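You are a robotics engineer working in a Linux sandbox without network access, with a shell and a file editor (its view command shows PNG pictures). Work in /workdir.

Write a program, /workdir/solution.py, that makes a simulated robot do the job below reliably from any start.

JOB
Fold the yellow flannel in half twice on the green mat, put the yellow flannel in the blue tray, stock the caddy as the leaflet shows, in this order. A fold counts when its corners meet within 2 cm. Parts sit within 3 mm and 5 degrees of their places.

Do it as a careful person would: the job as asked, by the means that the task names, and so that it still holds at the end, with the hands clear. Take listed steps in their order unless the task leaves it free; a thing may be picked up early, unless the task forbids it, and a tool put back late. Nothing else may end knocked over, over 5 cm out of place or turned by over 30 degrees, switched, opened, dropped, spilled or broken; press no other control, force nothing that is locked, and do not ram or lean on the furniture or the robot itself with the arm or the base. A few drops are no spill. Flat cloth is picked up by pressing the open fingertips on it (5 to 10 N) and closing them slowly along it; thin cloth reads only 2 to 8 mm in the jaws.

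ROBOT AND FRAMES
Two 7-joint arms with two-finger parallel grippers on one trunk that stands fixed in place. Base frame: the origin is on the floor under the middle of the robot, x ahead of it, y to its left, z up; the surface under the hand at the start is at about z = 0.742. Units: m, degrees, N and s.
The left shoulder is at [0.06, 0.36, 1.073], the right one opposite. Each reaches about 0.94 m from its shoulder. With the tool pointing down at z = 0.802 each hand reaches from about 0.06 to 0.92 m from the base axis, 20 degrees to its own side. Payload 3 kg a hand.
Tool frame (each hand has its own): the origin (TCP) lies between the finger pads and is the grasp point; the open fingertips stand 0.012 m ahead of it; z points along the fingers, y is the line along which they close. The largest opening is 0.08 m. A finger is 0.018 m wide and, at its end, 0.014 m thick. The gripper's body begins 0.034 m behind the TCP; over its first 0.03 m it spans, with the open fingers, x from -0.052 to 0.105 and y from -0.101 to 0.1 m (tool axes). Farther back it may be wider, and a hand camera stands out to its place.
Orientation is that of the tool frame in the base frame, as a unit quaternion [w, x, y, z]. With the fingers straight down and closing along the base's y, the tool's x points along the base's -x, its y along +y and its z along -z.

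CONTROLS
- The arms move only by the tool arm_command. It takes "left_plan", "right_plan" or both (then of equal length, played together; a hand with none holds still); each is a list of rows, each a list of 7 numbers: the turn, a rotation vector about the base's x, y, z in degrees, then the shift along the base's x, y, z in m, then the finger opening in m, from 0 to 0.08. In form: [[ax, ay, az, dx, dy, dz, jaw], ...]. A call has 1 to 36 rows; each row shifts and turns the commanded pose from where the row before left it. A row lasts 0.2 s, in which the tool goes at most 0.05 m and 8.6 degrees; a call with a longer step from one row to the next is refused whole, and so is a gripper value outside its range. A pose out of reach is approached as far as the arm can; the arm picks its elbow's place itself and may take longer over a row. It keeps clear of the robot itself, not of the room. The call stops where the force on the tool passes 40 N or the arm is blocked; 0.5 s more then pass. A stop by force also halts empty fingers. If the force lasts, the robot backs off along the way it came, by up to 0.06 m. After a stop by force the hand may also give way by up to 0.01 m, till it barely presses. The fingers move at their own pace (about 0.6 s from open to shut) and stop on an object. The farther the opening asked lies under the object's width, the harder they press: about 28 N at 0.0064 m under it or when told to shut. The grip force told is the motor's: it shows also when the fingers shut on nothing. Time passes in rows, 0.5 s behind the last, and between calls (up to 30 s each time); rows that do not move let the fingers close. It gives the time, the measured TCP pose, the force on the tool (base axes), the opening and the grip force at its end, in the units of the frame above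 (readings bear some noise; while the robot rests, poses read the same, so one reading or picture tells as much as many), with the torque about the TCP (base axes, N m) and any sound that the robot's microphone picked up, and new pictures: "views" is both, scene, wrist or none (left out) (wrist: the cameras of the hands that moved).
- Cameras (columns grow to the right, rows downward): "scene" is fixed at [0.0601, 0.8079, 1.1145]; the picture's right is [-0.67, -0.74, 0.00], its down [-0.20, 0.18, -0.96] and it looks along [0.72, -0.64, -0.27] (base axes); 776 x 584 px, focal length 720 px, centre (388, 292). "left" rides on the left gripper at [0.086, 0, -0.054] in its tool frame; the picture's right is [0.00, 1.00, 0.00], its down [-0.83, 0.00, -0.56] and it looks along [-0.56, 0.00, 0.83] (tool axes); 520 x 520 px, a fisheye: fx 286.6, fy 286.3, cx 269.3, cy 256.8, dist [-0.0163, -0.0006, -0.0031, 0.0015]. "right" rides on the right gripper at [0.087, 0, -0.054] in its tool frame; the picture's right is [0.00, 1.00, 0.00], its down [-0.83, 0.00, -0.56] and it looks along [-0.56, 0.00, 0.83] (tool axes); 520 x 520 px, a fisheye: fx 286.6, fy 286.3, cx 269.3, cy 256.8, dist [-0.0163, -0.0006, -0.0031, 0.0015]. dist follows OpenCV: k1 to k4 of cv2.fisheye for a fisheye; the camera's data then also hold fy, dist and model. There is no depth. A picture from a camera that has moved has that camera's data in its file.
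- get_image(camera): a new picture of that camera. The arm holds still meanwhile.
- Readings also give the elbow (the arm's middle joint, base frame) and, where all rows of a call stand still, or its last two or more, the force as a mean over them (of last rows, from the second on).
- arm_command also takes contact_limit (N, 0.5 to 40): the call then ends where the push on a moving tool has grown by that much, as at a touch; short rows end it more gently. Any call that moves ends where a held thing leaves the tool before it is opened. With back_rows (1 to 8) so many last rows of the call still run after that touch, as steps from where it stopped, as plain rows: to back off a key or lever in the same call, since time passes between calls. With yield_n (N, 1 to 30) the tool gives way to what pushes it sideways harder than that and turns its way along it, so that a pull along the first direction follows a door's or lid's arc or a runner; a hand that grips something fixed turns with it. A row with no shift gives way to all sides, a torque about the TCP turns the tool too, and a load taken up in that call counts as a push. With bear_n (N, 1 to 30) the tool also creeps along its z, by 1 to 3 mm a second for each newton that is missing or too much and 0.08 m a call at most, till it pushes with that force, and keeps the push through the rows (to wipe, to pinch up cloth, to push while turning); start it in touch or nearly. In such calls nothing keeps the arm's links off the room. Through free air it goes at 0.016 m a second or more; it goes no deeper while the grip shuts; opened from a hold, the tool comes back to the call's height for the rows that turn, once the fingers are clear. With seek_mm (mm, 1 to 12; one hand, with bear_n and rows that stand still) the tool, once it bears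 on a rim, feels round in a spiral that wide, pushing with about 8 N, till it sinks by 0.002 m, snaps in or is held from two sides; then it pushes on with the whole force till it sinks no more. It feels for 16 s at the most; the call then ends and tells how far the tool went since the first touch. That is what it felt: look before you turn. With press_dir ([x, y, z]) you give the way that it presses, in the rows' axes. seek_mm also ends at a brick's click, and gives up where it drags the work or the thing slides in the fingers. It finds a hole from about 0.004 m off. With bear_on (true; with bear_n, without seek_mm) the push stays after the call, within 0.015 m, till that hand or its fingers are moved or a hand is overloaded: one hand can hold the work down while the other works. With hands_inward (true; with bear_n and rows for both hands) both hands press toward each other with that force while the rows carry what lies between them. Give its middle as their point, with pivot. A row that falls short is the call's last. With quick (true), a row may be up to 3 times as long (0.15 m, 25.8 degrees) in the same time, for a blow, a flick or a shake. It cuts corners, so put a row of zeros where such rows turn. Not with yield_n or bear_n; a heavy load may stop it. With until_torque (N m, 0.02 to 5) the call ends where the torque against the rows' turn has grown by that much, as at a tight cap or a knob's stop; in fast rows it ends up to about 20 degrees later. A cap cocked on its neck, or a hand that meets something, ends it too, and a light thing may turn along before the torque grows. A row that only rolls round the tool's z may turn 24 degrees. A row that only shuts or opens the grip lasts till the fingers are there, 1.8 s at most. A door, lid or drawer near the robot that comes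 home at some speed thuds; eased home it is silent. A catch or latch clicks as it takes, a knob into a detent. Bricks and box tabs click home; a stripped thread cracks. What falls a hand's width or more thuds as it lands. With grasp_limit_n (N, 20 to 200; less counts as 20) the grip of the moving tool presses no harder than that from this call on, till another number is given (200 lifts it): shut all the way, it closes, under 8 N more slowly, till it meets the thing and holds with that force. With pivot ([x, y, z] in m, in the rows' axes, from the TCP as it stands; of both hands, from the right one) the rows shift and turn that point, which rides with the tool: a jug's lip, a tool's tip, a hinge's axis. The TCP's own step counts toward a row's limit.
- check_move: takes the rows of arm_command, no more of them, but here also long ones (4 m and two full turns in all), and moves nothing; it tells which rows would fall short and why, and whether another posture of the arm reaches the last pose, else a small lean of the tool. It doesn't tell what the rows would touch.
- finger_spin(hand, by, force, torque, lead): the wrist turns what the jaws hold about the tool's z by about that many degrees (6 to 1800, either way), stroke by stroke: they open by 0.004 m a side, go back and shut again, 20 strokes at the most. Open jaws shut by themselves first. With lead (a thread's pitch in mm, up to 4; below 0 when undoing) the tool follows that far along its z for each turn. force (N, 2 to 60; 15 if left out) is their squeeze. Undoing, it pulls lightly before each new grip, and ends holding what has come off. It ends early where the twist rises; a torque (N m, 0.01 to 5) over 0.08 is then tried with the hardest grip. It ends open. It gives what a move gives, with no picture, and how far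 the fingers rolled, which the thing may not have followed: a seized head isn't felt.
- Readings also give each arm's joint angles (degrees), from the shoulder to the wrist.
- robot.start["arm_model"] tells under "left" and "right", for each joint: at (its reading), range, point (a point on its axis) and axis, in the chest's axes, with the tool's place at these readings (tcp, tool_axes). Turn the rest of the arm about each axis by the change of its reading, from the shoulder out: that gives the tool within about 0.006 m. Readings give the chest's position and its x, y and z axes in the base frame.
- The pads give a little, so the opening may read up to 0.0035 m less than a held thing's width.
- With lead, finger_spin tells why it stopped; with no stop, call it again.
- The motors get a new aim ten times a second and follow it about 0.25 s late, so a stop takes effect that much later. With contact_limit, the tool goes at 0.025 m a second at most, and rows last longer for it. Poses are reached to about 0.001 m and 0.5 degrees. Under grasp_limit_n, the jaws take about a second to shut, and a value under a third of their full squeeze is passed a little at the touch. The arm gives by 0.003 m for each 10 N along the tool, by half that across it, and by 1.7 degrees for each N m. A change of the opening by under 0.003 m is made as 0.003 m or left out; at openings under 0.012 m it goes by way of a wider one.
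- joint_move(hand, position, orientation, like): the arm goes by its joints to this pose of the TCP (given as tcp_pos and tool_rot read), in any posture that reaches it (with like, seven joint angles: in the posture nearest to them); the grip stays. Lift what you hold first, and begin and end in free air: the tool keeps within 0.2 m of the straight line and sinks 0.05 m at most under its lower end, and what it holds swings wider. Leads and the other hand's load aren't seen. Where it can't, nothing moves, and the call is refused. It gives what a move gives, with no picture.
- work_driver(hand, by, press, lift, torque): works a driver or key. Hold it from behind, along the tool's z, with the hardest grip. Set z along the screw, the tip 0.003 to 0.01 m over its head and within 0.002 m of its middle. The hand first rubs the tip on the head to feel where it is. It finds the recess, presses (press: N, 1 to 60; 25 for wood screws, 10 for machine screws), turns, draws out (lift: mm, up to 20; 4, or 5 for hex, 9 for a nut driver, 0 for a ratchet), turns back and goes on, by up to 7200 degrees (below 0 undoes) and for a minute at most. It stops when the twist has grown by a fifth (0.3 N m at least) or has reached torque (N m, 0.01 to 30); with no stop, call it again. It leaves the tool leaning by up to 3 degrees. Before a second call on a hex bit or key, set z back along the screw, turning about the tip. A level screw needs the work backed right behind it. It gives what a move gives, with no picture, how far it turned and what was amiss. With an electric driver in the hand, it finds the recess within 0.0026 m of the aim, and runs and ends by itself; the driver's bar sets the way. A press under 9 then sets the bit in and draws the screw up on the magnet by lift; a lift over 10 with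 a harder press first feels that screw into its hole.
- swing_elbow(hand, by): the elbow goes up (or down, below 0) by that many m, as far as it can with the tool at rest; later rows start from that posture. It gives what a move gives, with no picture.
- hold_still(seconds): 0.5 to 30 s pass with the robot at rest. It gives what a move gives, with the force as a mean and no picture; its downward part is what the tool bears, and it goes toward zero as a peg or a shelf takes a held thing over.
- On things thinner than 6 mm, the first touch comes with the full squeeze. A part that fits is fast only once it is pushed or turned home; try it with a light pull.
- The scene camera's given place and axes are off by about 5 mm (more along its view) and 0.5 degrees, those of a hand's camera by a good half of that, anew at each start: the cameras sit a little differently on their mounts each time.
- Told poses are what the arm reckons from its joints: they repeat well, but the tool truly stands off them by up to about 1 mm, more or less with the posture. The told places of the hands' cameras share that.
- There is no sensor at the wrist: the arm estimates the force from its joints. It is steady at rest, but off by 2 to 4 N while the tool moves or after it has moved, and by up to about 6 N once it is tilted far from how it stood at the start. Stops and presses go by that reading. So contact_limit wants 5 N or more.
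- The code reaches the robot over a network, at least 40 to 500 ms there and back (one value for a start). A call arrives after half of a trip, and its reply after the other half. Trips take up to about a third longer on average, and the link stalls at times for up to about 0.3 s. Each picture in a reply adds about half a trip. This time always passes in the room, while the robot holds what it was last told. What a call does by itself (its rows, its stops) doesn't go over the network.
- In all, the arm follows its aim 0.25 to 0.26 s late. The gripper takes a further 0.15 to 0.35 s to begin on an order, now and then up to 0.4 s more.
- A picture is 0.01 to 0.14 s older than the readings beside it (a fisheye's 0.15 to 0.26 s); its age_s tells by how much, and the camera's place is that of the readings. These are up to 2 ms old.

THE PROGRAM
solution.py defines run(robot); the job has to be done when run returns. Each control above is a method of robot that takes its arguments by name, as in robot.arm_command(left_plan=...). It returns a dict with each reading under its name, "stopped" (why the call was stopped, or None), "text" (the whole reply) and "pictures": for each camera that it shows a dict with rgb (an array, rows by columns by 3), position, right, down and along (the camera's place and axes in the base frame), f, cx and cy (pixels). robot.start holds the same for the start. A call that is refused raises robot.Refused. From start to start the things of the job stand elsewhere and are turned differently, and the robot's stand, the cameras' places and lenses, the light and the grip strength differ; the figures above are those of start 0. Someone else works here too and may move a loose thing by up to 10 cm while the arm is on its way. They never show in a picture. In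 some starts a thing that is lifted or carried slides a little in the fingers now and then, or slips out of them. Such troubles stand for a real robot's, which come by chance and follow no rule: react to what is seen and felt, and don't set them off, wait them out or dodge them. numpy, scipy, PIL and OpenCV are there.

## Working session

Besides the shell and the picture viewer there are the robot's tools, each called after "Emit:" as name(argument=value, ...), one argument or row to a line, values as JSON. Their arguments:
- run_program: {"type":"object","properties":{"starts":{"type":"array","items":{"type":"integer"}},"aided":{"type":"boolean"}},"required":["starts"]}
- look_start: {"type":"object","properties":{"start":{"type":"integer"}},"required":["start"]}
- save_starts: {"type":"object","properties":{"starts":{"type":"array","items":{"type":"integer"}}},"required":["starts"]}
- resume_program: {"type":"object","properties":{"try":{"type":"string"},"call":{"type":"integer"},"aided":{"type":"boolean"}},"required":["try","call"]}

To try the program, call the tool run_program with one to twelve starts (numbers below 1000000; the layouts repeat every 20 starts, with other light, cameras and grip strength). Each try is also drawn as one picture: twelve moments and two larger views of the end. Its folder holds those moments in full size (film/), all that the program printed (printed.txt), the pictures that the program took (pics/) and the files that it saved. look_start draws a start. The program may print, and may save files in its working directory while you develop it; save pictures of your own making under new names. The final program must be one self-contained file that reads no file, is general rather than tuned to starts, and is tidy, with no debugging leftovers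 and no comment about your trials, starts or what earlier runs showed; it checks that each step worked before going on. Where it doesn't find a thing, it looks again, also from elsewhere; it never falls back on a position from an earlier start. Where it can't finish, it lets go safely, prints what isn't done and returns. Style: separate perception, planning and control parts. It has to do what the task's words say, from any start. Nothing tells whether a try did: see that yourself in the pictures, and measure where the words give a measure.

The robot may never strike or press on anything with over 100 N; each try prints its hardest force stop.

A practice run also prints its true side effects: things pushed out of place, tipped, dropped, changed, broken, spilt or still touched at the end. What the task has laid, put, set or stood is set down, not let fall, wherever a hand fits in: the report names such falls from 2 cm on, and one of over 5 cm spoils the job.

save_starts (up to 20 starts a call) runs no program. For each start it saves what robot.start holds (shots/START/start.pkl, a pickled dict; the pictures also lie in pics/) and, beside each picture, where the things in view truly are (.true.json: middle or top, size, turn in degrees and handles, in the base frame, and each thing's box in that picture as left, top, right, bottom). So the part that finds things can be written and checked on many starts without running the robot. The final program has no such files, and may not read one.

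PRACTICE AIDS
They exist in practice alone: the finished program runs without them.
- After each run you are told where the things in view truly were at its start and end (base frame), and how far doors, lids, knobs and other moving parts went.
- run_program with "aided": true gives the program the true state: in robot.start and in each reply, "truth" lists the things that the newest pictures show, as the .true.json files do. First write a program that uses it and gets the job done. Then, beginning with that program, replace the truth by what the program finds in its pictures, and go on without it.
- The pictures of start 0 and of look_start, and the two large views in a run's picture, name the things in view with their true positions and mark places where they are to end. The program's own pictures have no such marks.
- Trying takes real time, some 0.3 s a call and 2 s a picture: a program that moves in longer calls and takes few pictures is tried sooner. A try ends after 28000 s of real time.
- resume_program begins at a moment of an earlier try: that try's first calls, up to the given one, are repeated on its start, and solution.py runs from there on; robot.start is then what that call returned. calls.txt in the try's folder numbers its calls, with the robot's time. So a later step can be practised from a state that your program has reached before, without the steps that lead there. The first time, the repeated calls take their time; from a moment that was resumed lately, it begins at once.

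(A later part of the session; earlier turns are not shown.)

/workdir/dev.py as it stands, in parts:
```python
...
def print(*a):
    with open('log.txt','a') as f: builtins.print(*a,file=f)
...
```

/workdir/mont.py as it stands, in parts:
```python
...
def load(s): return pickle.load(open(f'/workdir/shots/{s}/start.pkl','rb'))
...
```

```bash
cd /workdir; cat src/e_cloth.py src/z_run.py; cat harness.py; cat solution.py
```

```text
# ======================================================================================
# Planning: grips on the flannel
# ======================================================================================

PINCH_JAW, PINCH_FORCE = 0.042, 9.0
CLOTH_WIDTH = 0.0008        # shut jaws that read more than this hold cloth
EDGE_INSET, SIDE_INSET = 0.011, 0.02    # where the outer fingertip stands from a corner's two edges
DOWN = [0.0, 0.0, -1.0]


@dataclass(frozen=True, eq=False)
class Pinch:
    """Open fingertips set on the cloth at pose; while they close, the hand shifts by drift."""
    pose: Pose
    jaw: float = PINCH_JAW
    drift: np.ndarray = field(default_factory=lambda: np.zeros(2))


def pinch_pose(hand, spot, yaw, layers=1, least_tilt=0):
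    """The pose with both fingertips on the cloth at spot, tipped about their line if reach asks for it."""
    for tilt in range(least_tilt, 29, 2):
        sin, cos = np.sin(np.radians(tilt)), np.cos(np.radians(tilt))
        ahead = TIP_AHEAD * sin - (FINGER_HALF_WIDTH - 0.003) * cos * min(tilt / 6, 1)
        height = TIP_AHEAD * cos + (FINGER_HALF_WIDTH - 0.003) * sin
        pose = Pose(at(spot - ahead * heading(yaw), MAT_Z + 0.002 * layers + height), yaw, tilt * heading(yaw))
        if stretch(hand, pose) < EASY_STRETCH + 0.004:
            break
    return pose if stretch(hand, pose) < FULL_STRETCH else None


INWARD_YAW = {"left": -90.0, "right": 90.0}     # fingers closing along x, cameras on the outside
SKEW, OFFSET, SEQUENTIAL = 0.0, 0.0, False


def edge_pinch(hand, tip, along, inward, jaw=PINCH_JAW):
    """The pinch at a corner that raises a ridge along one of its edges; the inner finger stands still."""
    yaw = INWARD_YAW[hand] + wrap(angle_of(along) - INWARD_YAW[hand])
    pose = pinch_pose(hand, tip + SIDE_INSET * along + (EDGE_INSET + jaw / 2) * inward, yaw)
    return None if pose is None else Pinch(pose, jaw, jaw / 2 * inward)


def scoop(hand, edge, yaw, inward, layers, jaw=PINCH_JAW, least_tilt=0):
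    """The pinch that takes all layers at an edge: the outer finger stands beside them and pushes them up."""
    inward = left_of(heading(yaw)) * np.sign(left_of(heading(yaw)) @ inward)
    pose = pinch_pose(hand, edge + (jaw / 2 - 0.004) * inward, yaw, 1, least_tilt)
    if pose is None:
        raise Trouble(f"the flannel's edge is out of the {hand} hand's reach")
    return Pinch(replace(pose, lean=pose.lean + layers * inward), jaw, jaw / 2 * inward)


def nearest_pinch(hand, flannel, target, yaws, jaw=PINCH_JAW, margin=0.008):
    """The pinch nearest to target that has both fingertips on the cloth; earlier yaws are preferred."""
    offsets = 0.002 * np.moveaxis(np.mgrid[-35:36, -35:36], 0, -1).reshape(-1, 2)
    spots, best = target + offsets, None
    for rank, yaw in enumerate(yaws):
        span = (jaw / 2 + 0.004) * left_of(heading(yaw))
        room = np.min([flannel.inside_by(spots + share * span) for share in (-1, 0, 1)], axis=0)
        cost = np.linalg.norm(offsets, axis=1) + 10 * np.maximum(margin - room, 0) + 0.001 * rank
        index = np.argmin(cost)
        pose = pinch_pose(hand, spots[index], yaw)
        if pose is not None and (best is None or cost[index] < best[0]):
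            best = cost[index], pose
    if best is None:
        raise Trouble(f"the flannel is out of the {hand} hand's reach")
    return Pinch(best[1], jaw)


def corner_pinch(hand, flannel, direction, yaws, jaw=PINCH_JAW):
    """A pinch at the corner that stands out in this direction, and whether that corner lies clean."""
    corner = flannel.outer_corner(direction)
    if corner is not None:
        along, inward = (corner.ahead, corner.back) if hand == "left" else (corner.back, corner.ahead)
        pinch = edge_pinch(hand, corner.tip, along, inward, jaw)
        if pinch is not None and abs(pinch.pose.yaw - INWARD_YAW[hand]) < 70:
            return pinch, True
    return nearest_pinch(hand, flannel, flannel.farthest(unit(direction)), yaws, jaw), False


def yaws_about(yaw, spread=45):
    return [yaw + turn for turn in sorted(range(-spread, spread + 1, 15), key=abs)]


def crease_pinches(flannel, sheet):
    """Pinches at both ends of the open sheet's middle line."""
    pinches = {}
    for hand, way in (("left", 1), ("right", -1)):
        outward, start = way * heading(sheet.yaw + 90), sheet.place(OFFSET + way * SKEW, 0)
        spot = start + (flannel.reach(start, outward) - SIDE_INSET) * outward
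        pose = pinch_pose(hand, spot, INWARD_YAW[hand] + sheet.yaw)
        if pose is None:
            raise Trouble(f"the flannel's middle is out of the {hand} hand's reach")
        pinches[hand] = Pinch(pose, 0.05)
    return pinches


def end_scoops(flannel, strip):
    """Scoops at the right end of the once folded strip: the left hand at its corners, the right at its crease."""
    ahead, inward = heading(strip.yaw), heading(strip.yaw + 90)
    start = strip.place(0, 0.03 - strip.size[1] / 2)
    scoops = {}
    for hand, way, inset, yaw, tilt in (("left", -1, 0.02, -12, 0 if SEQUENTIAL else 24), ("right", 1, 0.013, 180, 14)):
        inside = start + way * (flannel.reach(start, way * ahead) - inset) * ahead
        edge = inside - flannel.reach(inside, -inward, 0.011) * inward
        scoops[hand] = scoop(hand, edge, strip.yaw + yaw, inward, 2, least_tilt=tilt)
    return scoops


# ======================================================================================
# Control: the flannel
# ======================================================================================

class Folder:
    """Opens the flannel out, folds it and lays it in the tray.

    Cloth that is let down on the mat tucks its corners under. So whatever is laid first hangs
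    before the bench and is then drawn over the bench's edge. Places are given as ahead of
    the mat's near edge, aside of the lane along which the flannel is laid, and height.
    """

    def __init__(self, arms, mat):
        self.arms, self.mat = arms, mat
        self.near = mat.middle[0] - mat.size[0] / 2
        self.lane = mat.middle[1] - 0.035

    def spot(self, ahead, aside, height):
        return np.array([self.near + ahead, self.lane + aside, MAT_Z + height])

    def hover(self, hand, ahead, aside, height, yaw=0.0):
        return reaching(hand, self.spot(ahead, aside, height), yaw)

    def park(self, hand):
        return self.hover(hand, -0.03, 0.36 if hand == "left" else -0.36, 0.26)

    def see(self, hand):
        return Flannel(self.arms.look(hand), self.mat.middle)

    def survey(self, ahead=0.11, aside=0.0, height=0.26):
        """Take both empty hands away and look at the flannel from above."""
        arms = self.arms
        arms.jaw.update(dict.fromkeys(HANDS, JAW_MAX))
        clear = {hand: arms.pose(hand).raised(max(MAT_Z + 0.14 - arms.pose(hand).pos[2], 0)) for hand in HANDS}
        arms.move(left=[clear["left"], self.park("left")], right=[clear["right"], self.hover("right", ahead, aside, height)])
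        return self.see("right")

    def holds(self, hand):
        return self.arms.jaw[hand] == 0 and self.arms.width(hand) > CLOTH_WIDTH

    def pinch(self, pinches, force=PINCH_FORCE, thick=0.003):
        """Press the open fingertips on the cloth, close them slowly, ease off; returns the hands that failed."""
        arms = self.arms
        arms.jaw.update({hand: p.jaw for hand, p in pinches.items()})
        arms.move(**{hand: [p.pose.raised(0.07), p.pose.raised(thick + 0.01), p.pose.raised(thick)]
                     for hand, p in pinches.items()})
        self.press(pinches, force, 6)
        self.level(pinches, force)
        for _ in range(3):
            rows = {}
            for hand, p in pinches.items():
                gap = max(arms.width(hand), 0.0)
                rows[hand] = [[0, 0, 0, *(p.drift * gap / p.jaw / 7), 1e-4, width]
                              for width in [*np.linspace(gap, min(gap, 0.011), 6)[1:], 0, 0]]
            if not arms.play(rows, bear_n=force, press_dir=DOWN):
                break
            arms.jaw.update({hand: max(arms.width(hand), 0.0) for hand in pinches})
            self.press(pinches, force, 4)
        arms.play({hand: [[0, 0, 0, 0, 0, 0.001, 0]] * 4 + [[0, 0, 0, 0, 0, 0.003, 0]] * 3 for hand in pinches})
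        return [hand for hand in pinches if not self.holds(hand)]

    def press(self, hands, force, rows):
        self.arms.play({hand: [[0] * 6 + [self.arms.jaw[hand]]] * rows for hand in hands}, bear_n=force, press_dir=DOWN)

    def level(self, pinches, force):
        """Roll the pressing hands until both fingertips bear a share of the load."""
        for _ in range(3):
            turns = {}
            for hand, p in pinches.items():
                axis = at(heading(p.pose.yaw), 0)
                share = self.arms.torque(hand) @ axis / (force * (p.jaw / 2 + 0.007))
                turns[hand] = 1.2 * np.sign(share) * axis * (abs(share) > 0.7)
                note("share", hand, share)
            if not any(turn.any() for turn in turns.values()):
                return
            self.arms.play({hand: [[*turn / 2, 0, 0, 0, pinches[hand].jaw]] * 2 + [[0] * 6 + [pinches[hand].jaw]] * 3
                            for hand, turn in turns.items()}, bear_n=force, press_dir=DOWN)

    def must_pinch(self, pinches, thick=0.003):
        if self.pinch(pinches, thick=thick):
            raise Trouble("a pinch came up empty")

    def let_go(self, *hands, rise=0.06):
        self.arms.grip(**dict.fromkeys(hands, 0.05))
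        self.arms.move(speed=0.15, **{hand: self.arms.pose(hand).raised(rise) for hand in hands})

    def take(self, hand, lookout, choose, thick=0.003):
        """Look from lookout and make the pinch that choose(flannel, jaw) plans; tries again after a miss."""
        for attempt in range(4):
            self.arms.jaw[hand] = JAW_MAX
            self.arms.move(**{hand: lookout})
            if not self.pinch({hand: choose(self.see(hand), PINCH_JAW + 0.006 * attempt)}, thick=thick):
                return
            self.let_go(hand)
        raise Trouble(f"the {hand} hand gets no hold of the flannel")

    def span(self):
        return float(np.linalg.norm(self.arms.pose("left").pos - self.arms.pose("right").pos))

    def carry(self, stations, span, aside=0.0, yaws=INWARD_YAW, speed=0.15):
        """Move both hands, span apart, through (ahead, height) stations."""
        self.arms.move(speed=speed, **{hand: [self.hover(hand, ahead, aside + way * span / 2, height, yaws[hand])
                                              for ahead, height in stations]
                                       for hand, way in (("left", 1), ("right", -1))})

    def hang_and_lay(self, span, aside=0.0, yaws=INWARD_YAW):
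        """Let the flannel hang from both hands and draw it out flat on the mat."""
        self.carry([(0.05, 0.2), (-0.05, 0.3)], span, aside, yaws, 0.2)
        self.carry([(-0.05, 0.21), (0.1, 0.19), (0.225, 0.115), (0.255, 0.055)], span, aside, yaws)

    def lay_from_heap(self):
        """Find two neighbouring corners of a heap, as the lowest points of the hanging cloth, and lay it out by them."""
        arms = self.arms
        self.take("right", self.hover("right", 0.11, 0, 0.26), thick=0.01, choose=lambda flannel, jaw: nearest_pinch(
            "right", flannel, flannel.farthest(unit([-0.3, -1])), yaws_about(15), jaw))
        yaw = bearing("right", self.spot(0.13, 0, 0))
        arms.move(right=[arms.pose("right").raised(0.1), self.hover("right", 0.13, 0.11, 0.47, yaw)])
        arms.move(speed=0.17, right=[self.hover("right", 0.13, aside, height, yaw)
                                     for aside, height in ((-0.07, 0.29), (-0.25, 0.13), (-0.30, 0.12))])
        self.take("left", self.hover("left", 0.17, 0.05, 0.22), thick=0.005, choose=lambda flannel, jaw: nearest_pinch(
            "left", flannel, flannel.farthest([0, 1]), yaws_about(-30, 30), jaw))
        span = self.span()
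        note("diagonal", span)
        self.hang_and_lay(span, 0.15 - span / 2, dict(left=-30.0, right=0.0))
        self.let_go("right")
        self.take("right", self.hover("right", 0.07, -0.07, 0.22),
                  lambda flannel, jaw: corner_pinch("right", flannel, [-1, -0.1], yaws_about(45, 30), jaw)[0])
        note("side", self.span())
        self.hang_and_lay(np.clip(self.span() - 0.015, 0.2, 0.26))
        self.let_go(*HANDS)

    def lay_again(self, flannel):
        """Take the two near corners of a roughly open flannel and lay it out anew by them."""
        plans = {hand: corner_pinch(hand, flannel, [-1, way], yaws_about(INWARD_YAW[hand], 30))
                 for hand, way in (("left", 0.8), ("right", -0.8))}
        pinches = {hand: pinch for hand, (pinch, _) in plans.items()}
        if pinches["left"].pose.pos[1] - pinches["right"].pose.pos[1] < 0.14:
            raise Trouble("the flannel shows no two near corners")
        self.must_pinch(pinches)
        clean = all(clean for _, clean in plans.values())
        note("pair", clean, self.span())
        self.hang_and_lay(FLANNEL_SIDE - 2 * SIDE_INSET - 0.005 if clean else min(self.span() + 0.02, 0.25))
        self.let_go(*HANDS)

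    def open_out(self):
        """Lay the flannel out until it lies open; returns it with its square."""
        passes = 0
        for _ in range(7):
            flannel = self.survey()
            sheet = flannel.spread_sheet()
            note("open", flannel.area / FLANNEL_SIDE ** 2)
            if sheet is not None:
                return flannel, sheet
            try:
                if flannel.area > 0.48 * FLANNEL_SIDE ** 2 and passes < 3:
                    passes += 1
                    self.lay_again(flannel)
                else:
                    passes = 0
                    self.lay_from_heap()
            except Trouble as trouble:
                note("trouble", trouble)
                self.put_down()
        raise Trouble("the flannel does not come open")

    def put_down(self):
        """Bring whatever the hands still hold back over the mat and let go of it."""
        arms = self.arms
        for hand in HANDS:
            if arms.jaw[hand] == 0 and not self.holds(hand):
                self.let_go(hand)
        holding = [hand for hand in HANDS if self.holds(hand)]
        if holding:
            shift = self.spot(0.2, 0.0, 0.0) - np.mean([arms.pose(hand).pos for hand in holding], axis=0)
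            paths = {}
            for hand in holding:
                pose = arms.pose(hand)
                place = pose.pos[:2] + shift[:2]
                paths[hand] = [reaching(hand, at(place, MAT_Z + height), pose.yaw) for height in (0.2, 0.07)]
            arms.move(speed=0.15, **paths)
            self.let_go(*holding)

    def fold_first(self, flannel, sheet):
        """Lift the sheet by its middle line, so that both halves hang together, and lay them down."""
        arms = self.arms
        self.must_pinch(crease_pinches(flannel, sheet))
        span = self.span() - 0.002
        right_end = SHOULDER["left"][1] - np.sqrt(0.81 ** 2 - (self.near + 0.035 - SHOULDER["left"][0]) ** 2) - 0.017
        aside = np.clip(right_end + FLANNEL_SIDE / 2 - self.lane, 0.0, 0.085)
        self.carry([(0.14, 0.1), (0.05, 0.19), (-0.04, 0.19)], span, 0.0)
        self.carry([(-0.04, 0.115)], span, aside)
        self.carry([(0.07, 0.09), (0.15, 0.03), (0.16, 0.02)], span, aside, speed=0.12)
        arms.grip(**dict.fromkeys(HANDS, 0.02))
        arms.move(speed=0.1, **{hand: [arms.pose(hand).shifted([0.035, 0, 0]), arms.pose(hand).shifted([0.04, 0, 0.05])]
                                for hand in HANDS})
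        return aside

    def fold_second(self, flannel):
        """Take the strip by its right end, lay it out from the bench's edge and bring that end back onto the other."""
        arms = self.arms
        strip = flannel.box()
        note("strip", strip.middle, strip.size, strip.yaw)
        scoops = end_scoops(flannel, strip)
        note("tilts", [round(np.linalg.norm(s.pose.lean)) for s in scoops.values()])
        near, far = scoops["left"], scoops["right"]
        if SEQUENTIAL:
            arms.move(right=far.pose.shifted([0.0, -0.16, 0.2]), left=near.pose.shifted([-0.03, 0.25, 0.15]))
            self.must_pinch({"left": near}, 0.006)
            pose = arms.pose("left")
            arms.move(speed=0.1, left=replace(pose.raised(0.004), lean=26 * heading(pose.yaw)))
            self.must_pinch({"right": far}, 0.006)
        else:
            arms.move(right=far.pose.raised(0.14), left=near.pose.shifted([-0.03, 0.3, 0.15]))
            self.must_pinch(scoops, 0.006)
        span = self.span() + 0.003
        middle = (arms.pose("left").pos + arms.pose("right").pos) / 2 - self.spot(0, 0, 0)
        aside = self.mat.middle[1] + np.clip(-self.mat.middle[1], -0.08, 0.0) - self.lane

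        def hold(ahead, aside, height, turned=1.0, lean_in=10.0):
            """Both hands on the strip's end, turned by this share of a quarter turn."""
            angle = (1 - turned) * strip.yaw - 90 * turned
            line, centre = heading(angle), self.spot(ahead, aside, height)
            for forward in range(0, 50, 2):
                poses = {"left": Pose(centre - at(line * span / 2, 0), angle - 12 * (1 - turned),
                                      (25 + (lean_in - 25) * turned) * line + [forward * turned, 0]),
                         "right": Pose(centre + at(line * span / 2, 0), angle + 180,
                                       -(14 + (lean_in - 14) * turned) * line + [forward * turned, 0])}
                if all(stretch(hand, pose) < EASY_STRETCH + 0.006 for hand, pose in poses.items()) or turned < 1:
                    break
            return poses

        def go(*stations, speed=0.13):
            steps = [hold(*station) for station in stations]
            arms.move(speed=speed, **{hand: [step[hand] for step in steps] for hand in HANDS})

        go((middle[0], middle[1] + 0.025, 0.055, 0.0), speed=0.07)
        arms.look("left")
        go((middle[0], middle[1] + 0.06, 0.12, 0.06), (0.08, (middle[1] + aside) / 2 + 0.05, 0.24, 0.25),
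           (0.04, aside, 0.33, 0.55), (-0.05, aside, 0.33), speed=0.18)
        go((-0.05, aside, 0.24), (0.03, aside, 0.22), (0.13, aside, 0.18), (0.205, aside, 0.165), (0.21, aside, 0.11),
           (0.125, aside, 0.115))
        view = arms.look("left")
        plan = Plan(view, self.spot(-0.04, aside - 0.06, 0)[:2], self.spot(0.08, aside + 0.06, 0)[:2], MAT_Z + 0.003)
        free = plan.low[0] + plan.step * np.median(np.argmax(plan.colour("warm") & (plan.ratios[0] > 60), axis=0)) - self.near
        note("free end", free + self.near)
        free = np.clip(free, -0.01, 0.05) - 0.005
        go((free + 0.09, aside, 0.11), (free + 0.04, aside, 0.07), (free, aside, 0.035), (free, aside, 0.022, 1.0, 8.0), speed=0.1)
        arms.look("left")
        self.press(HANDS, 4, 5)
        arms.play({hand: [[0, 0, 0, PINCH_JAW / 16, 0, 1e-4, width] for width in np.linspace(0, PINCH_JAW, 9)[1:]]
                   + [[0, 0, 0, 0, 0, 1e-4, PINCH_JAW]] for hand in HANDS}, bear_n=4, press_dir=DOWN)
        arms.move(speed=0.1, **{hand: arms.pose(hand).raised(0.05) for hand in HANDS})
        return aside

    def lay_in_tray(self, flannel, tray):
        """Scoop up the folded flannel's closed right side and draw it over the rim into the tray."""
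        arms = self.arms
        square = flannel.box()
        note("square", square.middle, square.size, square.yaw)
        inward = heading(square.yaw + 90)
        edge = square.middle - flannel.reach(square.middle, -inward, 0.011) * inward
        self.must_pinch({"right": scoop("right", edge, square.yaw, inward, 4, 0.04)}, 0.008)
        arms.look("right")
        start, rim = arms.pose("right").pos[:2], tray.place(-0.012, TRAY_SIDE / 2)
        end = tray.place(-0.012, -0.075)
        arms.move(speed=0.11, right=[Pose(at(start - 0.02 * inward, MAT_Z + 0.04), square.yaw),
                                     Pose(at(rim + [0, 0.04], MAT_Z + 0.055), tray.yaw), Pose(at(rim - [0, 0.04], MAT_Z + 0.058), tray.yaw),
                                     Pose(at(end, MAT_Z + 0.045), tray.yaw), Pose(at(end, MAT_Z + 0.024), tray.yaw)])
        arms.look("right")
        arms.play({"right": [[0, 0, 0, *(0.003 * heading(tray.yaw + 90)), 0, width] for width in np.linspace(0, 0.03, 6)[1:]]})
        arms.move(speed=0.1, right=arms.pose("right").raised(0.06))


def locate_mat(arms):
    """Find the mat and, by looking at it from several sides, how the hands' cameras sit."""
    arms.move(left=Pose(np.array([0.48, 0.36, 1.03])), right=Pose(np.array([0.62, -0.08, 1.06])))
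    views = {"right": [arms.look("right")], "left": []}
    mat = find_mat(views["right"][0])
    x, y = mat.middle
    for hand, place, yaw in (("right", (x - 0.05, y - 0.06, 0.92), 80), ("right", (x - 0.14, y - 0.12, 0.86), 0),
                             ("left", (0.62, y + 0.08, 1.05), 0), ("left", (x - 0.05, y + 0.10, 0.92), -90),
                             ("left", (x - 0.14, y + 0.12, 0.88), 0)):
        aside = {"right": Pose(np.array([0.55, y - 0.32, 0.98]))} if hand == "left" else {}
        arms.move(**{hand: reaching(hand, place, yaw)}, **aside)
        views[hand].append(arms.look(hand))
    arms.mounts, mat = calibrate(views, mat)
    return mat, find_tray(views["right"][0])


def run(robot):
    arms = Arms(robot)
    mat, tray = locate_mat(arms)
    note("mat", mat.middle, mat.yaw, tray.middle, tray.size)
    folder = Folder(arms, mat)
    aside = folder.fold_first(*folder.open_out())
    note("STAGE first")
    aside = folder.fold_second(folder.survey(0.1, aside, 0.2))
    note("STAGE second")
    flannel = folder.survey(0.08, aside, 0.16)
    arms.move(right=Pose(at(tray.middle + [0.02, 0], MAT_Z + 0.2)))
    tray = find_tray(arms.look("right"))
    note("tray", tray.middle, tray.size, tray.yaw)
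    folder.lay_in_tray(flannel, tray)
    note("STAGE tray")
    arms.jaw["right"] = JAW_MAX
    arms.move(right=Pose(at(tray.middle, MAT_Z + 0.16)))
    Flannel(arms.look("right"), tray.middle)
"""Development wrapper: logs every call and keeps the flannel's views."""
import glob, time, builtins, traceback, numpy as np, cv2, types, sys, pickle, json
from PIL import Image
def log(*a):
    with open('log.txt','a') as f: builtins.print(*[np.round(x,4).tolist() if isinstance(x,(np.ndarray,float)) else x for x in a],file=f)
def build():
    return ''.join(open(f).read() for f in sorted(glob.glob('/workdir/src/*.py')))
def load():
    m=types.ModuleType('sol'); sys.modules['sol']=m; m.note=log
    src=build(); open('sol_used.py','w').write(src) if 'runs' in __import__('os').getcwd() else None
    import linecache; linecache.cache['sol.py']=(len(src),None,src.splitlines(True),'sol.py')
    exec(compile(src,'sol.py','exec'),m.__dict__); return m
def thing(o,name):
    for t in o.get('truth') or []:
        if t['name']==name: return t
class Proxy:
    def __init__(s,r): s._r=r; s.start=r.start; s.Refused=r.Refused; s.n=0; s.last=r.start; s.read=r.start; s.pic=None
    def __getattr__(s,name):
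        def f(**kw):
            t=time.time(); s.n+=1
            fr=[x.name for x in traceback.extract_stack() if x.filename=='sol.py' and x.name not in('play','run','<lambda>')]
            try: o=getattr(s._r,name)(**kw)
            except Exception as e: log(f'[{s.n}] {name} REFUSED',e,kw); raise
            s.last=o
            if 'left_tcp_pos' in o: s.read=o
            ex={k:v for k,v in kw.items() if not k.endswith('_plan')}
            for c,p in o.get('pictures',{}).items():
                Image.fromarray(p['rgb']).save(f'c{s.n:03d}_{c}.png')
                json.dump({**{k:(v.tolist() if hasattr(v,'tolist') else v) for k,v in p.items() if k!='rgb'},'truth':o.get('truth'),'pose':{k:v for k,v in getattr(s,'read',{}).items() if k.startswith(c+'_')}},open(f'c{s.n:03d}_{c}.json','w'))
            fl=thing(o,'yellow flannel') if name=='get_image' else None
            log(f"[{s.n}] {'>'.join(fr[-3:])} t={o.get('clock','')} r={time.time()-t:.0f}",ex or '',('STOP '+o['stopped'][:90]) if o.get('stopped') else '',
                *[f"{h[0]}:{o[h+'_tcp_pos']} F{o[h+'_ft_force']} w{o[h+'_gripper_width']} g{o[h+'_gripper_force']}" for h in('left','right') if h+'_plan' in kw and h+'_tcp_pos' in o],
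                *( [fl['own_corners'],fl['lies_open']] if fl else []),*[v for k,v in o.items() if 'sound' in k or 'heard' in k])
            return o
        return f
def draw(m,f,truth,label):
    i=np.clip(f.plan.image,0,255).astype(np.uint8).copy(); P=lambda p: tuple(int(round(v)) for v in ((np.array(p[:2])-f.plan.low)/f.plan.step)[::-1])
    for p in f.outline[::3]: cv2.circle(i,P(p),0,(0,0,255),-1)
    for c in f.corners(): cv2.circle(i,P(c.tip),5,(255,255,255) if c.square else (0,0,0),1)
    i=i[::-1,::-1].copy(); H,W=i.shape[:2]
    if truth:
        for k,c in enumerate(truth['own_corners']):
            q=P(c); q=(W-1-q[0],H-1-q[1]); cv2.circle(i,q,3,(255,0,255),-1); cv2.putText(i,f'{k}z{int((c[2]-0.742)*1000)}',q,0,0.6,(255,255,255),1)
    return i[90:-70,90:-70]
def setup(robot):
    m=load(); p=Proxy(robot); init=m.Flannel.__init__
    def wrapped(self,*a,**k):
        init(self,*a,**k); Image.fromarray(draw(m,self,thing(p.last,'yellow flannel'),'')).save(f'top{p.n:03d}.png')
    m.Flannel.__init__=wrapped
    return m,p
def run(robot,f=None):
    m,p=setup(robot)
    try: (f or (lambda m,p:m.run(p)))(m,p)
    except Exception as e:
        log(traceback.format_exc()); print('EXC',repr(e)[:200],'at call',p.n)
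def variant(n):
    import os
    for k in range(n):
        try: os.mkdir(f'/workdir/v/lock{k}'); log('variant',k,time.strftime('%X')); return k
        except FileExistsError: pass
    return 0
import sys; sys.path.insert(0,'/workdir')
import harness, numpy as np, os, re
from harness import log
def f(m,p):
    k=int(re.search(r'start(\d+)',os.getcwd()).group(1))
    order=[16,1,2,4,6,9,10,11,13,17,18,19].index(k%20)
    m.SKEW=[-0.0015,0.001,0.003][order%3]; m.SEQUENTIAL=order%2==1
    log('variant',m.SKEW,m.SEQUENTIAL)
    m.run(p)
def run(robot): harness.run(robot,f)
```

```bash
cd /workdir; cat sm.py; cat zv.py zoom.py mont.py two.sh lg.sh; python3 - <<'E'
import json,glob
f=sorted(glob.glob('runs/048_start1/c*.json'))[-1]
t=json.load(open(f))['truth']
for x in t:
    if 'flannel' in x['name']: print(json.dumps(x))
E
```

```text
"""Compact summary of a batch: notes, stops and corner states."""
import sys,glob,re,numpy as np,ast
pat=sys.argv[2] if len(sys.argv)>2 else '.'
for d in sorted(glob.glob(f'runs/{sys.argv[1]}*')):
    out=[]; stage=''
    for l in open(d+'/log.txt'):
        l=l.strip()
        if l.startswith('['):
            n=l[1:l.index(']')]
            if 'STOP' in l: out.append(f"[{n} {l.split()[1]} {l[l.index('STOP'):][:48]}]")
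            c=re.search(r'(\[\[.*\]\]) ([0-9.]+)',l)
            if c and stage:
                C=np.array(ast.literal_eval(c.group(1))); D=np.linalg.norm(C[:,None]-C,axis=2)
                if stage=='first':
                    o=np.argsort(C[:,1]); out.append(f'#{n} '+' '.join(str(np.round((C[a]-C[b])*1000).astype(int).tolist()) for a,b in(o[:2],o[2:])))
                else: out.append(f'#{n} {int(D.max()*1000)}mm '+str(np.round((C-C.mean(0))*1000).astype(int).tolist()).replace(' ',''))
                stage=''
        elif l.startswith('STAGE'): stage=l.split()[1]; out.append(stage.upper())
        elif re.match(r'(share|mat |tray |File|Traceback|[~^]|self\.|try|m\.|arms|aside|raise|return|sol\.|folder)',l): pass
        else: out.append(re.sub(r'(\d\.\d{3})\d+',r'\1',l)[:70])
    print(d[9:],'|',' | '.join(o for o in out if re.search(pat,o)))
from zoom import *
import glob,sys
d=glob.glob(f'runs/{sys.argv[1]}*')[0]+'/'; S=int(sys.argv[3])
ims=[]
for f in sorted(glob.glob(d+'c[0-9]*.png')):
    n=f.split('/')[-1][1:4]; i=np.array(Image.open(f)); p=loadpic(f)
    t=[t for t in p['truth'] if t['name']=='yellow flannel']
    if glob.glob(d+f'top{n}.png') and t: i=zoom(f,t[0]['centre'],0.125,0.746,0.25/S)
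    elif 'scene' in f and t:
        u,v=project(p,np.array(t[0]['centre'])).ravel().astype(int); u=np.clip(u,80,690); i=cv2.resize(i[v-90:v+70,u-80:u+80],(S,S),interpolation=cv2.INTER_CUBIC)
    else: i=cv2.resize(i[130:460,100:430],(S,S))
    i=i.copy(); cv2.putText(i,n,(5,22),0,0.8,(255,0,255),2); ims.append(i)
save('v/a.png',mont(ims,int(sys.argv[2]),1))
from cam import *; from mont import *
import sys
def zoom(f,c,half=0.05,z=0.744,step=0.00025):
    p=loadpic(f); n=int(2*half/step)
    i=plane(p,[c[0]+half,c[1]+half,z],[0,-step,0],[-step,0,0],n,n)
    for t in p.get('truth') or []:
        for k,q in enumerate(t.get('own_corners',[])):
            u=(int((c[1]+half-q[1])/step),int((c[0]+half-q[0])/step)); cv2.circle(i,u,3,(255,0,255),-1); cv2.putText(i,f'{k}z{int((q[2]-.742)*1000)}',u,0,0.5,(255,255,255),1)
    return i
import sys, pickle, numpy as np, cv2
from PIL import Image
def mont(ims, cols, scale=1.0):
    ims=[cv2.resize(i,None,fx=scale,fy=scale,interpolation=cv2.INTER_AREA if scale<1 else cv2.INTER_CUBIC) for i in ims]
    h=max(i.shape[0] for i in ims); w=max(i.shape[1] for i in ims)
    rows=(len(ims)+cols-1)//cols
    o=np.zeros((rows*h,cols*w,3),np.uint8)
    for k,i in enumerate(ims):
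        if i.ndim==2: i=np.dstack([i]*3)
        o[(k//cols)*h:(k//cols)*h+i.shape[0],(k%cols)*w:(k%cols)*w+i.shape[1]]=i
    return o
def load(s): return pickle.load(open(f'/workdir/shots/{s}/start.pkl','rb'))
def save(n,a): Image.fromarray(a).save(n)
if __name__=='__main__':
    for g in range(0,20,6):
        ims=[]
        for s in range(g,min(20,g+6)):
            i=load(s)['pictures']['scene']['rgb'][130:].copy(); cv2.putText(i,str(s),(10,30),0,1,(255,0,0),2); ims.append(i)
        save(f'v/scene{g}.png',mont(ims,2))
#!/bin/bash
# two.sh cols size runs...
cd /workdir; c=$1; s=$2; shift 2; k=0
for r in "$@"; do echo "== $r"; ./lg.sh $r 200 | grep -E "look|failed|STOP|Trace|Error|Trouble|^[a-r]" ; python zv.py $r $c $s; cp v/a.png v/p$k.png; k=$((k+1)); done
python - $k <<'P'
import sys
from PIL import Image
I=[Image.open(f'v/p{k}.png') for k in range(int(sys.argv[1]))]
c=Image.new('RGB',(max(i.width for i in I),sum(i.height for i in I))); y=0
for i in I: c.paste(i,(0,y)); y+=i.height
c.save('v/a.png')
P
#!/bin/bash
cut -c1-${2:-250} /workdir/runs/$1*/log.txt | sed -E "s/, 'press_dir.*\]\}/}/; s/ r=[0-9]+//; s/\{'camera': (.*)\}/\1/; s/, /,/g"
{"name": "yellow flannel", "centre": [0.727, -0.403, 0.751], "corners": [[0.741, -0.51, 0.755], [0.831, -0.363, 0.754], [0.709, -0.304, 0.755], [0.645, -0.46, 0.754]], "top_z": 0.789, "own_corners": [[0.74, -0.3, 0.779], [0.673, -0.367, 0.749], [0.669, -0.328, 0.752], [0.747, -0.302, 0.789]], "lies_open": 0.29}
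```

```bash
cd /workdir; grep -n -A28 'sheet 0.3' runs/048_start1/log.txt | tail -32 | cut -c1-330
```

```text
79-[66] open_out>survey>move t=169.5 r=5   l:[0.5228, 0.2557, 1.0026] F[1.9, -0.8, -0.3] w0.0799 g0.0 r:[0.6622, -0.106, 1.0015] F[-1.1, -1.2, 1.3] w0.0799 g0.0
80-[67] see>look>wait t=171.0 r=2 {'seconds': 0.5} 
81-[68] survey>see>look t= r=2 {'camera': 'right'}  [[0.543, 0.055, 0.744], [0.543, -0.257, 0.741], [0.804, -0.261, 0.745], [0.804, 0.052, 0.746]] 0.91
82:sheet 0.3176 -0.2671 -0.005677402 0.0038061142 [0.5416, 0.0586] [0.5402, -0.259]
83-open 0.9605
84-[69] must_pinch>pinch>move t=176.3 r=7   l:[0.6973, 0.0349, 0.7594] F[1.1, -1.4, -0.9] w0.05 g0.1 r:[0.6944, -0.2397, 0.7597] F[-0.3, 0.0, 0.3] w0.05 g0.1
85-[70] must_pinch>pinch>press t=178.5 r=9 {'bear_n': 9.0, 'press_dir': [0.0, 0.0, -1.0]}  l:[0.6979, 0.0352, 0.7557] F[-3.7, 2.3, 9.3] w0.05 g0.0 r:[0.6945, -0.24, 0.7555] F[-2.8, -1.4, 9.0] w0.05 g0.0
86-share left -0.3513
87-share right 0.2117
88-[71] fold_first>must_pinch>pinch t=186.5 r=41 {'bear_n': 9.0, 'press_dir': [0.0, 0.0, -1.0]}  l:[0.6966, 0.0345, 0.7556] F[-4.1, 1.0, 7.1] w0.0022 g31.1 r:[0.694, -0.2395, 0.7556] F[-1.9, -0.1, 8.1] w0.003 g8.1
89-[72] fold_first>must_pinch>pinch t=188.8 r=11   l:[0.6962, 0.035, 0.7631] F[0.4, -1.4, 0.0] w0.0022 g31.2 r:[0.6945, -0.2399, 0.7657] F[0.2, -0.5, 1.1] w0.0026 g7.2
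90-[73] fold_first>carry>move t=192.4 r=22   l:[0.5133, 0.0326, 0.932] F[0.8, 0.0, -0.8] w0.0022 g30.9 r:[0.512, -0.2416, 0.9317] F[0.2, -1.1, 2.1] w0.0026 g6.7
91-[74] fold_first>carry>move t=194.1 r=11   l:[0.5131, 0.0309, 0.8572] F[-0.2, -0.2, -1.5] w0.0022 g30.8 r:[0.513, -0.2402, 0.857] F[-0.1, -0.7, 2.2] w0.0026 g7.2
92-[75] fold_first>carry>move t=197.3 r=22   l:[0.7115, 0.0317, 0.7626] F[0.7, 0.6, 1.2] w0.0022 g30.7 r:[0.7116, -0.2411, 0.7622] F[0.4, -0.2, 3.5] w0.003 g7.6
93-[76] fold_first>grip t=198.9 r=10   l:[0.7125, 0.0321, 0.7623] F[1.7, 0.4, -0.6] w0.0204 g0.1 r:[0.7115, -0.2413, 0.7621] F[0.7, -0.5, 3.0] w0.02 g0.1
94-[77] fold_first>move t=200.8 r=8   l:[0.7522, 0.0322, 0.8122] F[0.9, -0.2, -0.7] w0.0204 g0.1 r:[0.7522, -0.2412, 0.8117] F[0.5, -1.5, 1.5] w0.02 g0.1
95-STAGE first
96-[78] survey>move t=205.4 r=5   l:[0.5236, 0.2542, 1.0016] F[0.1, 2.1, -1.6] w0.0795 g0.1 r:[0.6526, -0.1046, 0.9422] F[1.2, -0.5, 2.0] w0.0795 g0.1
97-[79] see>look>wait t=207.0 r=2 {'seconds': 0.5} 
98-[80] survey>see>look t= r=3 {'camera': 'right'}  [[0.582, 0.052, 0.748], [0.581, -0.26, 0.746], [0.556, -0.266, 0.743], [0.559, 0.053, 0.743]] 0.54
99-strip [0.6394, -0.1047] [0.1802, 0.322] -0.3857
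100-tilts [8, 14]
101-[81] fold_second>move t=214.5 r=7   l:[0.5512, 0.0024, 0.9082] F[0.2, -0.2, 1.1] w0.0795 g0.0 r:[0.7126, -0.4072, 0.9588] F[0.7, -2.3, 0.9] w0.0795 g0.0
102-[82] must_pinch>pinch>move t=217.5 r=5   l:[0.5798, -0.2501, 0.7623] F[0.7, 0.2, -1.3] w0.0414 g0.0
103-[83] must_pinch>pinch>press t=219.7 r=7 {'bear_n': 9.0, 'press_dir': [0.0, 0.0, -1.0]}  l:[0.5807, -0.2501, 0.7561] F[-3.2, 3.8, 9.3] w0.0411 g0.1
104-share left -0.7043
105-[84] must_pinch>pinch>level t=221.7 r=7 {'bear_n': 9.0, 'press_dir': [0.0, 0.0, -1.0]}  l:[0.5809, -0.2502, 0.7563] F[0.2, 1.4, 6.7] w0.0414 g0.1
106-share left 0.8413
107-[85] must_pinch>pinch>level t=223.7 r=8 {'bear_n': 9.0, 'press_dir': [0.0, 0.0, -1.0]}  l:[0.5813, -0.2509, 0.756] F[-3.2, 6.3, 10.1] w0.0414 g0.1
108-share left -1.143
109-[86] must_pinch>pinch>level t=225.8 r=8 {'bear_n': 9.0, 'press_dir': [0.0, 0.0, -1.0]}  l:[0.5813, -0.2507, 0.7561] F[0.0, 0.1, 8.2] w0.0414 g0.0
110-[87] fold_second>must_pinch>pinch t=228.3 r=12 {'bear_n': 9.0, 'press_dir': [0.0, 0.0, -1.0]}  l:[0.585, -0.2329, 0.7567] F[1.2, -5.5, 6.3] w0.0041 g11.6
```

```bash
cd /workdir; cat > t_first.py <<'E'
import sys,glob,re,ast,numpy as np
for d in sorted(glob.glob(f'runs/{sys.argv[1]}*')):
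    L=open(d+'/log.txt').read().splitlines()
    try: e=[i for i,l in enumerate(L) if l.startswith('STAGE first')][0]
    except IndexError: continue
    C=lambda l: np.array(ast.literal_eval(re.search(r'(\[\[.*\]\]) ([0-9.]+)',l).group(1)))
    b=max(i for i in range(e) if '[[' in L[i]); a=min(i for i in range(e,len(L)) if '[[' in L[i])
    B,A=C(L[b]),C(L[a]); near=np.argsort(B[:,0])[:2]; near=near[np.argsort(-B[near,1])]
    far=[ [k for k in range(4) if k not in near and (abs(k-n) in(1,3))][0] for n in near]
    across=B[near[0],:2]-B[near[1],:2]; across/=np.linalg.norm(across); ah=np.array([across[1],-across[0]])
    pl=[l for l in L[b:e] if 'bear_n' in l]
    out=[]
    for k,h in enumerate('lr'):
        P=[np.array(ast.literal_eval(re.search(h+r':(\[.*?\])',l).group(1))) for l in pl]
        F=ast.literal_eval(re.search(h+r':\[.*?\] F(\[.*?\])',pl[-1]).group(1)); w=re.search(h+r':\[.*?\] F\[.*?\] (w\S+ g\S+)',pl[-1]).group(1)
        sh=[l.split()[2] for l in L[b:e] if l.startswith('share '+h)]
        out.append(f"{h} d0={(P[0][:2]-B[near[k],:2])@ah*1000:.1f} d1={(P[-1][:2]-B[near[k],:2])@ah*1000:.1f} in={abs((P[-1][:2]-B[near[k],:2])@across)*1000:.0f} sh={sh[-1]} {w} -> {np.round((A[near[k]]-A[far[k]])*1000).astype(int).tolist()}")
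    print(d[9:].ljust(8),sum('STOP' in l for l in pl),' | '.join(out), 'far',[round(float((B[f,:2]-B[n,:2])@ah),3) for f,n in zip(far,near)])
E
python3 t_first.py 048; ls runs | tr '\n' ' ' | cut -c1-1500
```

```text
start1   0 l d0=154.9 d1=153.6 in=20 sh=-0.3513 w0.0022 g31.1 -> [23, -1, 5] | r d0=151.5 d1=151.0 in=18 sh=0.2117 w0.003 g8.1 -> [25, 6, 3] far [0.261, 0.261]
start10  1 l d0=149.5 d1=149.0 in=24 sh=0.441 w0.0025 g17.2 -> [26, 3, 5] | r d0=153.5 d1=154.8 in=21 sh=0.1637 w0.009 g28.2 -> [19, 8, 1] far [0.261, 0.264]
start11  3 l d0=153.8 d1=154.0 in=21 sh=-0.382 w0.011 g0.3 -> [25, -1, 2] | r d0=152.1 d1=153.9 in=22 sh=0.4515 w0.0115 g0.0 -> [26, 4, 3] far [0.262, 0.26]
start13  0 l d0=156.4 d1=155.6 in=23 sh=-0.3445 w0.003 g6.7 -> [26, 6, 1] | r d0=151.6 d1=152.3 in=20 sh=0.479 w0.0096 g20.3 -> [20, 8, 3] far [0.23, 0.261]
start16  1 l d0=150.2 d1=150.8 in=23 sh=0.2754 w0.0088 g32.8 -> [26, 13, 2] | r d0=154.7 d1=156.7 in=22 sh=-0.3805 w0.0026 g7.8 -> [-2, 15, 2] far [0.262, 0.252]
start18  3 l d0=156.2 d1=158.9 in=18 sh=-0.0597 w0.0198 g3.6 -> [0, -13, -1] | r d0=153.6 d1=156.1 in=21 sh=0.649 w0.0176 g0.2 -> [28, -9, 3] far [0.232, 0.268]
start19  1 l d0=155.3 d1=156.2 in=24 sh=0.0113 w0.0028 g5.9 -> [-1, 3, 2] | r d0=148.2 d1=153.0 in=21 sh=0.4324 w0.0032 g3.5 -> [0, 2, 2] far [0.22, 0.248]
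start4   0 l d0=150.8 d1=151.5 in=24 sh=-0.113 w0.0027 g8.6 -> [-1, -9, 1] | r d0=155.1 d1=154.1 in=21 sh=-0.2943 w0.0029 g6.8 -> [27, -7, 2] far [0.261, 0.26]
002_start0 003_start0 004_start0 004_start1 004_start4 004_start8 005_start0 005_start1 005_start16 005_start4 005_start8 005_start9 006_start16 007_start16 008_start16 009_start1 009_start10 009_start16 009_start19 009_start2 009_start4 009_start6 009_start9 010_start1 011_start1 012_start16 013_start16 014_start16 015_start16 016_start16 017_start16 018_start16 019_start16 020_start16 021_start16 022_start16 023_start16 024_start16 025_start16 026_start16 027_start16 028_start16 029_start16 030_start16 031_start16 032_start16 033_start16 034_start16 035_start16 036_start16 037_start16 038_start16 039_start16 040_start16 041_start16 042_start16 043_start16 044_start16 045_start16 046_start16 047_start0 047_start11 047_start12 047_start13 047_start14 047_start17 047_start18 047_start3 047_start5 047_start7 047_start8 047_start9 048_start1 048_start10 048_start11 048_start13 048_start16 048_start17 048_start18 048_start19 048_start2 048_start4 048_start6 048_start9 
```

```bash
cd /workdir; ls runs/031_start16 runs/024_start16 | tr '\n' ' '; for d in runs/0{12..46}_*; do echo "$d: $(ls $d | grep -c png) pics; $(grep -vE '^\[' $d/log.txt 2>/dev/null | head -3 | tr '\n' ' ' | cut -c1-120) | $(grep -oE '\[\[.*\]\] [0-9.]+' $d/log.txt | tail -1)"; done
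```

```text
runs/024_start16: c006_right.json c006_right.png c007_scene.json c007_scene.png calls.txt film film.png log.txt pics printed.txt sol_used.py solution.py top006.png  runs/031_start16: c002_right.json c002_right.png c008_right.json c008_right.png c010_scene.json c010_scene.png c012_scene.json c012_scene.png c014_scene.json c014_scene.png c018_right.json c018_right.png c019_scene.json c019_scene.png calls.txt film film.png log.txt pics printed.txt sol_used.py solution.py top002.png top018.png runs/012_start16: 5 pics; RES jaw 0.024 roll 0 F 9: FAIL w=0.0 z=0.7565 Fz=7.2 roll 0.11->-0.00 T 0.11->-0.01 False RES jaw 0.024 roll 1 F 9: FAIL | 
runs/013_start16: 12 pics; corners [0.6506, -0.0112] 118.4642 [0.686, -0.3234] 99.9531 share left 0.2411 share right -0.0199  | [[0.577, 0.023, 0.744], [0.585, -0.271, 0.743], [0.762, -0.275, 0.805], [0.769, -0.015, 0.807]] 0.68
runs/014_start16: 9 pics; span 0.2512 [0.03, 0.24, -0.17] [0.11, 2.84, 0.32] 0.0026 0.0023 span 0.2572 [0.01, 0.48, -0.03] [0.71, 2.22, 0.2] 0.002 | [[0.594, 0.024, 0.743], [0.587, -0.288, 0.743], [0.571, -0.268, 0.743], [0.588, 0.012, 0.743]] 0.43
runs/015_start16: 12 pics; edges [] share left -0.8058 share right -0.057  | [[0.614, -0.233, 0.743], [0.611, -0.215, 0.747], [0.667, -0.115, 0.743], [0.64, -0.054, 0.749]] 0.29
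runs/016_start16: 10 pics; share right 0.0601 failed [] share right 0.4938  | [[0.622, -0.227, 0.743], [0.62, -0.212, 0.746], [0.669, -0.221, 0.743], [0.688, -0.059, 0.747]] 0.24
runs/017_start16: 10 pics; share right 0.4167 failed [] share right -0.6597  | [[0.596, 0.005, 0.746], [0.6, -0.279, 0.745], [0.618, -0.287, 0.744], [0.602, -0.017, 0.744]] 0.43
runs/018_start16: 12 pics; share right -0.1449 failed [] spine -0.138  | [[0.595, -0.216, 0.743], [0.601, -0.206, 0.764], [0.619, -0.22, 0.749], [0.593, -0.207, 0.743]] 0.25
runs/019_start16: 8 pics; variant 0 23:30:45 share right 0.6763 failed []  | [[0.587, 0.016, 0.744], [0.598, 0.031, 0.754], [0.594, 0.029, 0.754], [0.59, 0.013, 0.743]] 0.26
runs/020_start16: 8 pics; variant 1 23:33:42 share right 0.9942 share right 0.9942  | [[0.589, 0.018, 0.744], [0.599, 0.029, 0.755], [0.561, -0.156, 0.746], [0.59, 0.013, 0.743]] 0.29
runs/021_start16: 8 pics; variant 2 23:37:06 share right -0.1449 failed []  | [[0.587, 0.015, 0.744], [0.608, 0.004, 0.753], [0.609, 0.006, 0.76], [0.59, 0.013, 0.743]] 0.25
runs/022_start16: 7 pics; variant 0 23:43:33 share left -0.2778 share right -0.3968  | [[0.599, 0.028, 0.743], [0.601, -0.262, 0.745], [0.616, -0.276, 0.743], [0.618, -0.01, 0.743]] 0.42
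runs/023_start16: 11 pics; share right -0.4348 failed [] edge -0.305  | [[0.658, -0.545, 0.755], [0.657, -0.535, 0.745], [0.637, -0.351, 0.741], [0.567, -0.339, 0.75]] 0.33
runs/024_start16: 4 pics; Traceback (most recent call last):   File "/workdir/harness.py", line 54, in run     try: (f or (lambda m,p:m.run(p)))(m | [[0.527, 0.018, 0.734], [0.527, -0.291, 0.733], [0.53, -0.301, 0.733], [0.535, 0.009, 0.73]] 0.5
runs/025_start16: 2 pics; Traceback (most recent call last):   File "/workdir/harness.py", line 54, in run     try: (f or (lambda m,p:m.run(p)))(m | [[0.527, 0.018, 0.734], [0.527, -0.291, 0.733], [0.53, -0.301, 0.733], [0.535, 0.009, 0.73]] 0.5
runs/026_start16: 1 pics; Traceback (most recent call last):   File "/workdir/harness.py", line 54, in run     try: (f or (lambda m,p:m.run(p)))(m | 
runs/027_start16: 5 pics; share left 0.1562 failed [] share right 0.2455  | [[0.578, -0.023, 0.746], [0.59, -0.248, 0.77], [0.594, -0.3, 0.743], [0.591, 0.013, 0.743]] 0.47
runs/028_start16: 3 pics; Traceback (most recent call last):   File "/workdir/harness.py", line 54, in run     try: (f or (lambda m,p:m.run(p)))(m | [[0.527, 0.018, 0.734], [0.528, -0.29, 0.738], [0.534, -0.297, 0.734], [0.535, 0.009, 0.73]] 0.5
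runs/029_start16: 7 pics; variant 0 00:21:51 share right 0.1822 failed []  | [[0.597, 0.017, 0.744], [0.587, -0.288, 0.743], [0.591, -0.302, 0.743], [0.604, 0.001, 0.743]] 0.5
runs/030_start16: 10 pics; variant 1 00:24:08 share right -0.7971 share right 0.4555  | [[0.587, 0.017, 0.744], [0.614, -0.01, 0.759], [0.621, -0.002, 0.766], [0.59, 0.014, 0.743]] 0.24
runs/031_start16: 10 pics; variant 0 00:30:08 crease 0.6665 -0.13 share right -0.1646  | [[0.65, -0.395, 0.747], [0.66, -0.394, 0.762], [0.65, -0.407, 0.76], [0.653, -0.393, 0.745]] 0.26
runs/032_start16: 7 pics; variant 1 00:33:33 share right 0.1984 failed []  | [[0.594, -0.334, 0.762], [0.585, -0.288, 0.743], [0.591, -0.302, 0.743], [0.606, -0.296, 0.763]] 0.26
runs/033_start16: 10 pics; variant 0 00:41:20 crease 0.66 -0.14 share right 1.2757  | [[0.601, -0.146, 0.743], [0.607, -0.15, 0.757], [0.63, -0.174, 0.758], [0.602, -0.128, 0.743]] 0.25
runs/034_start16: 10 pics; variant 1 00:46:43 crease 0.66 -0.147 share right 0.2469  | [[0.565, -0.074, 0.76], [0.611, -0.051, 0.745], [0.605, -0.048, 0.743], [0.624, -0.079, 0.762]] 0.27
runs/035_start16: 3 pics; variant 0 00:51:06 crease 0.606 -0.138 crease 0.724 -0.1238  | [[0.587, 0.017, 0.744], [0.614, -0.01, 0.759], [0.621, -0.002, 0.766], [0.59, 0.014, 0.743]] 0.24
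runs/036_start16: 1 pics; Traceback (most recent call last):   File "/workdir/harness.py", line 54, in run     try: (f or (lambda m,p:m.run(p)))(m | 
runs/037_start16: 1 pics; cfg -90 0 3 every row is in reach cfg -90 10 3 every row is in reach cfg -90 20 3 every row is in reach  | 
runs/038_start16: 1 pics; cfg -90 0 0.105 left hand would fall short: row 25: the arm would meet the other arm; short by 0.005 m and 0.0 degrees;  | 
runs/039_start16: 1 pics; cfg -0.19 0 14/0/0:3A 14/-20/0:3A 14/-10/0.02:3A 14/-20/0.04:2A 21/0/0:3A 21/-20/0:2A 21/-10/0.02:2A 21/-20/0.04:1A 28/0 | 
runs/040_start16: 10 pics; variant 0 00:59:26 crease 0.606 -0.138 crease 0.724 -0.1238  | [[0.581, -0.084, 0.752], [0.567, -0.097, 0.743], [0.623, -0.014, 0.743], [0.61, -0.031, 0.753]] 0.28
runs/041_start16: 12 pics; variant 0 01:06:21 share right -0.1587 failed []  | [[0.639, -0.004, 0.743], [0.643, 0.013, 0.743], [0.615, 0.014, 0.743], [0.607, -0.043, 0.753]] 0.29
runs/042_start16: 3 pics; variant 0 01:17:29 right 0.5251 left 0.704  | [[0.593, -0.013, 0.751], [0.585, -0.285, 0.743], [0.591, -0.302, 0.743], [0.6, -0.01, 0.751]] 0.45
runs/043_start16: 5 pics; variant 0 01:22:45 free [0.5195, -0.0715, 0.7295]  | [[0.753, -0.16, 0.854], [0.526, -0.138, 0.75], [0.513, -0.005, 0.709], [0.682, -0.045, 0.762]] 0.43
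runs/044_start16: 7 pics; variant 0 01:27:02 left 0.7104 [27.3881, -5.8215] right 0.643 [-14.0, 0.0]  | [[0.521, 0.016, 0.741], [0.759, -0.007, 0.839], [0.759, -0.006, 0.835], [0.514, -0.006, 0.747]] 0.41
runs/045_start16: 7 pics; variant 0 01:39:04 free [0.5745, 0.0015, 0.7515]  | [[0.576, 0.013, 0.747], [0.583, -0.005, 0.748], [0.584, 0.001, 0.746], [0.573, -0.01, 0.752]] 0.26
runs/046_start16: 6 pics; variant 1 01:41:47  | [[0.522, 0.016, 0.734], [0.52, -0.004, 0.712], [0.521, 0.0, 0.712], [0.517, -0.003, 0.725]] 0.25
```

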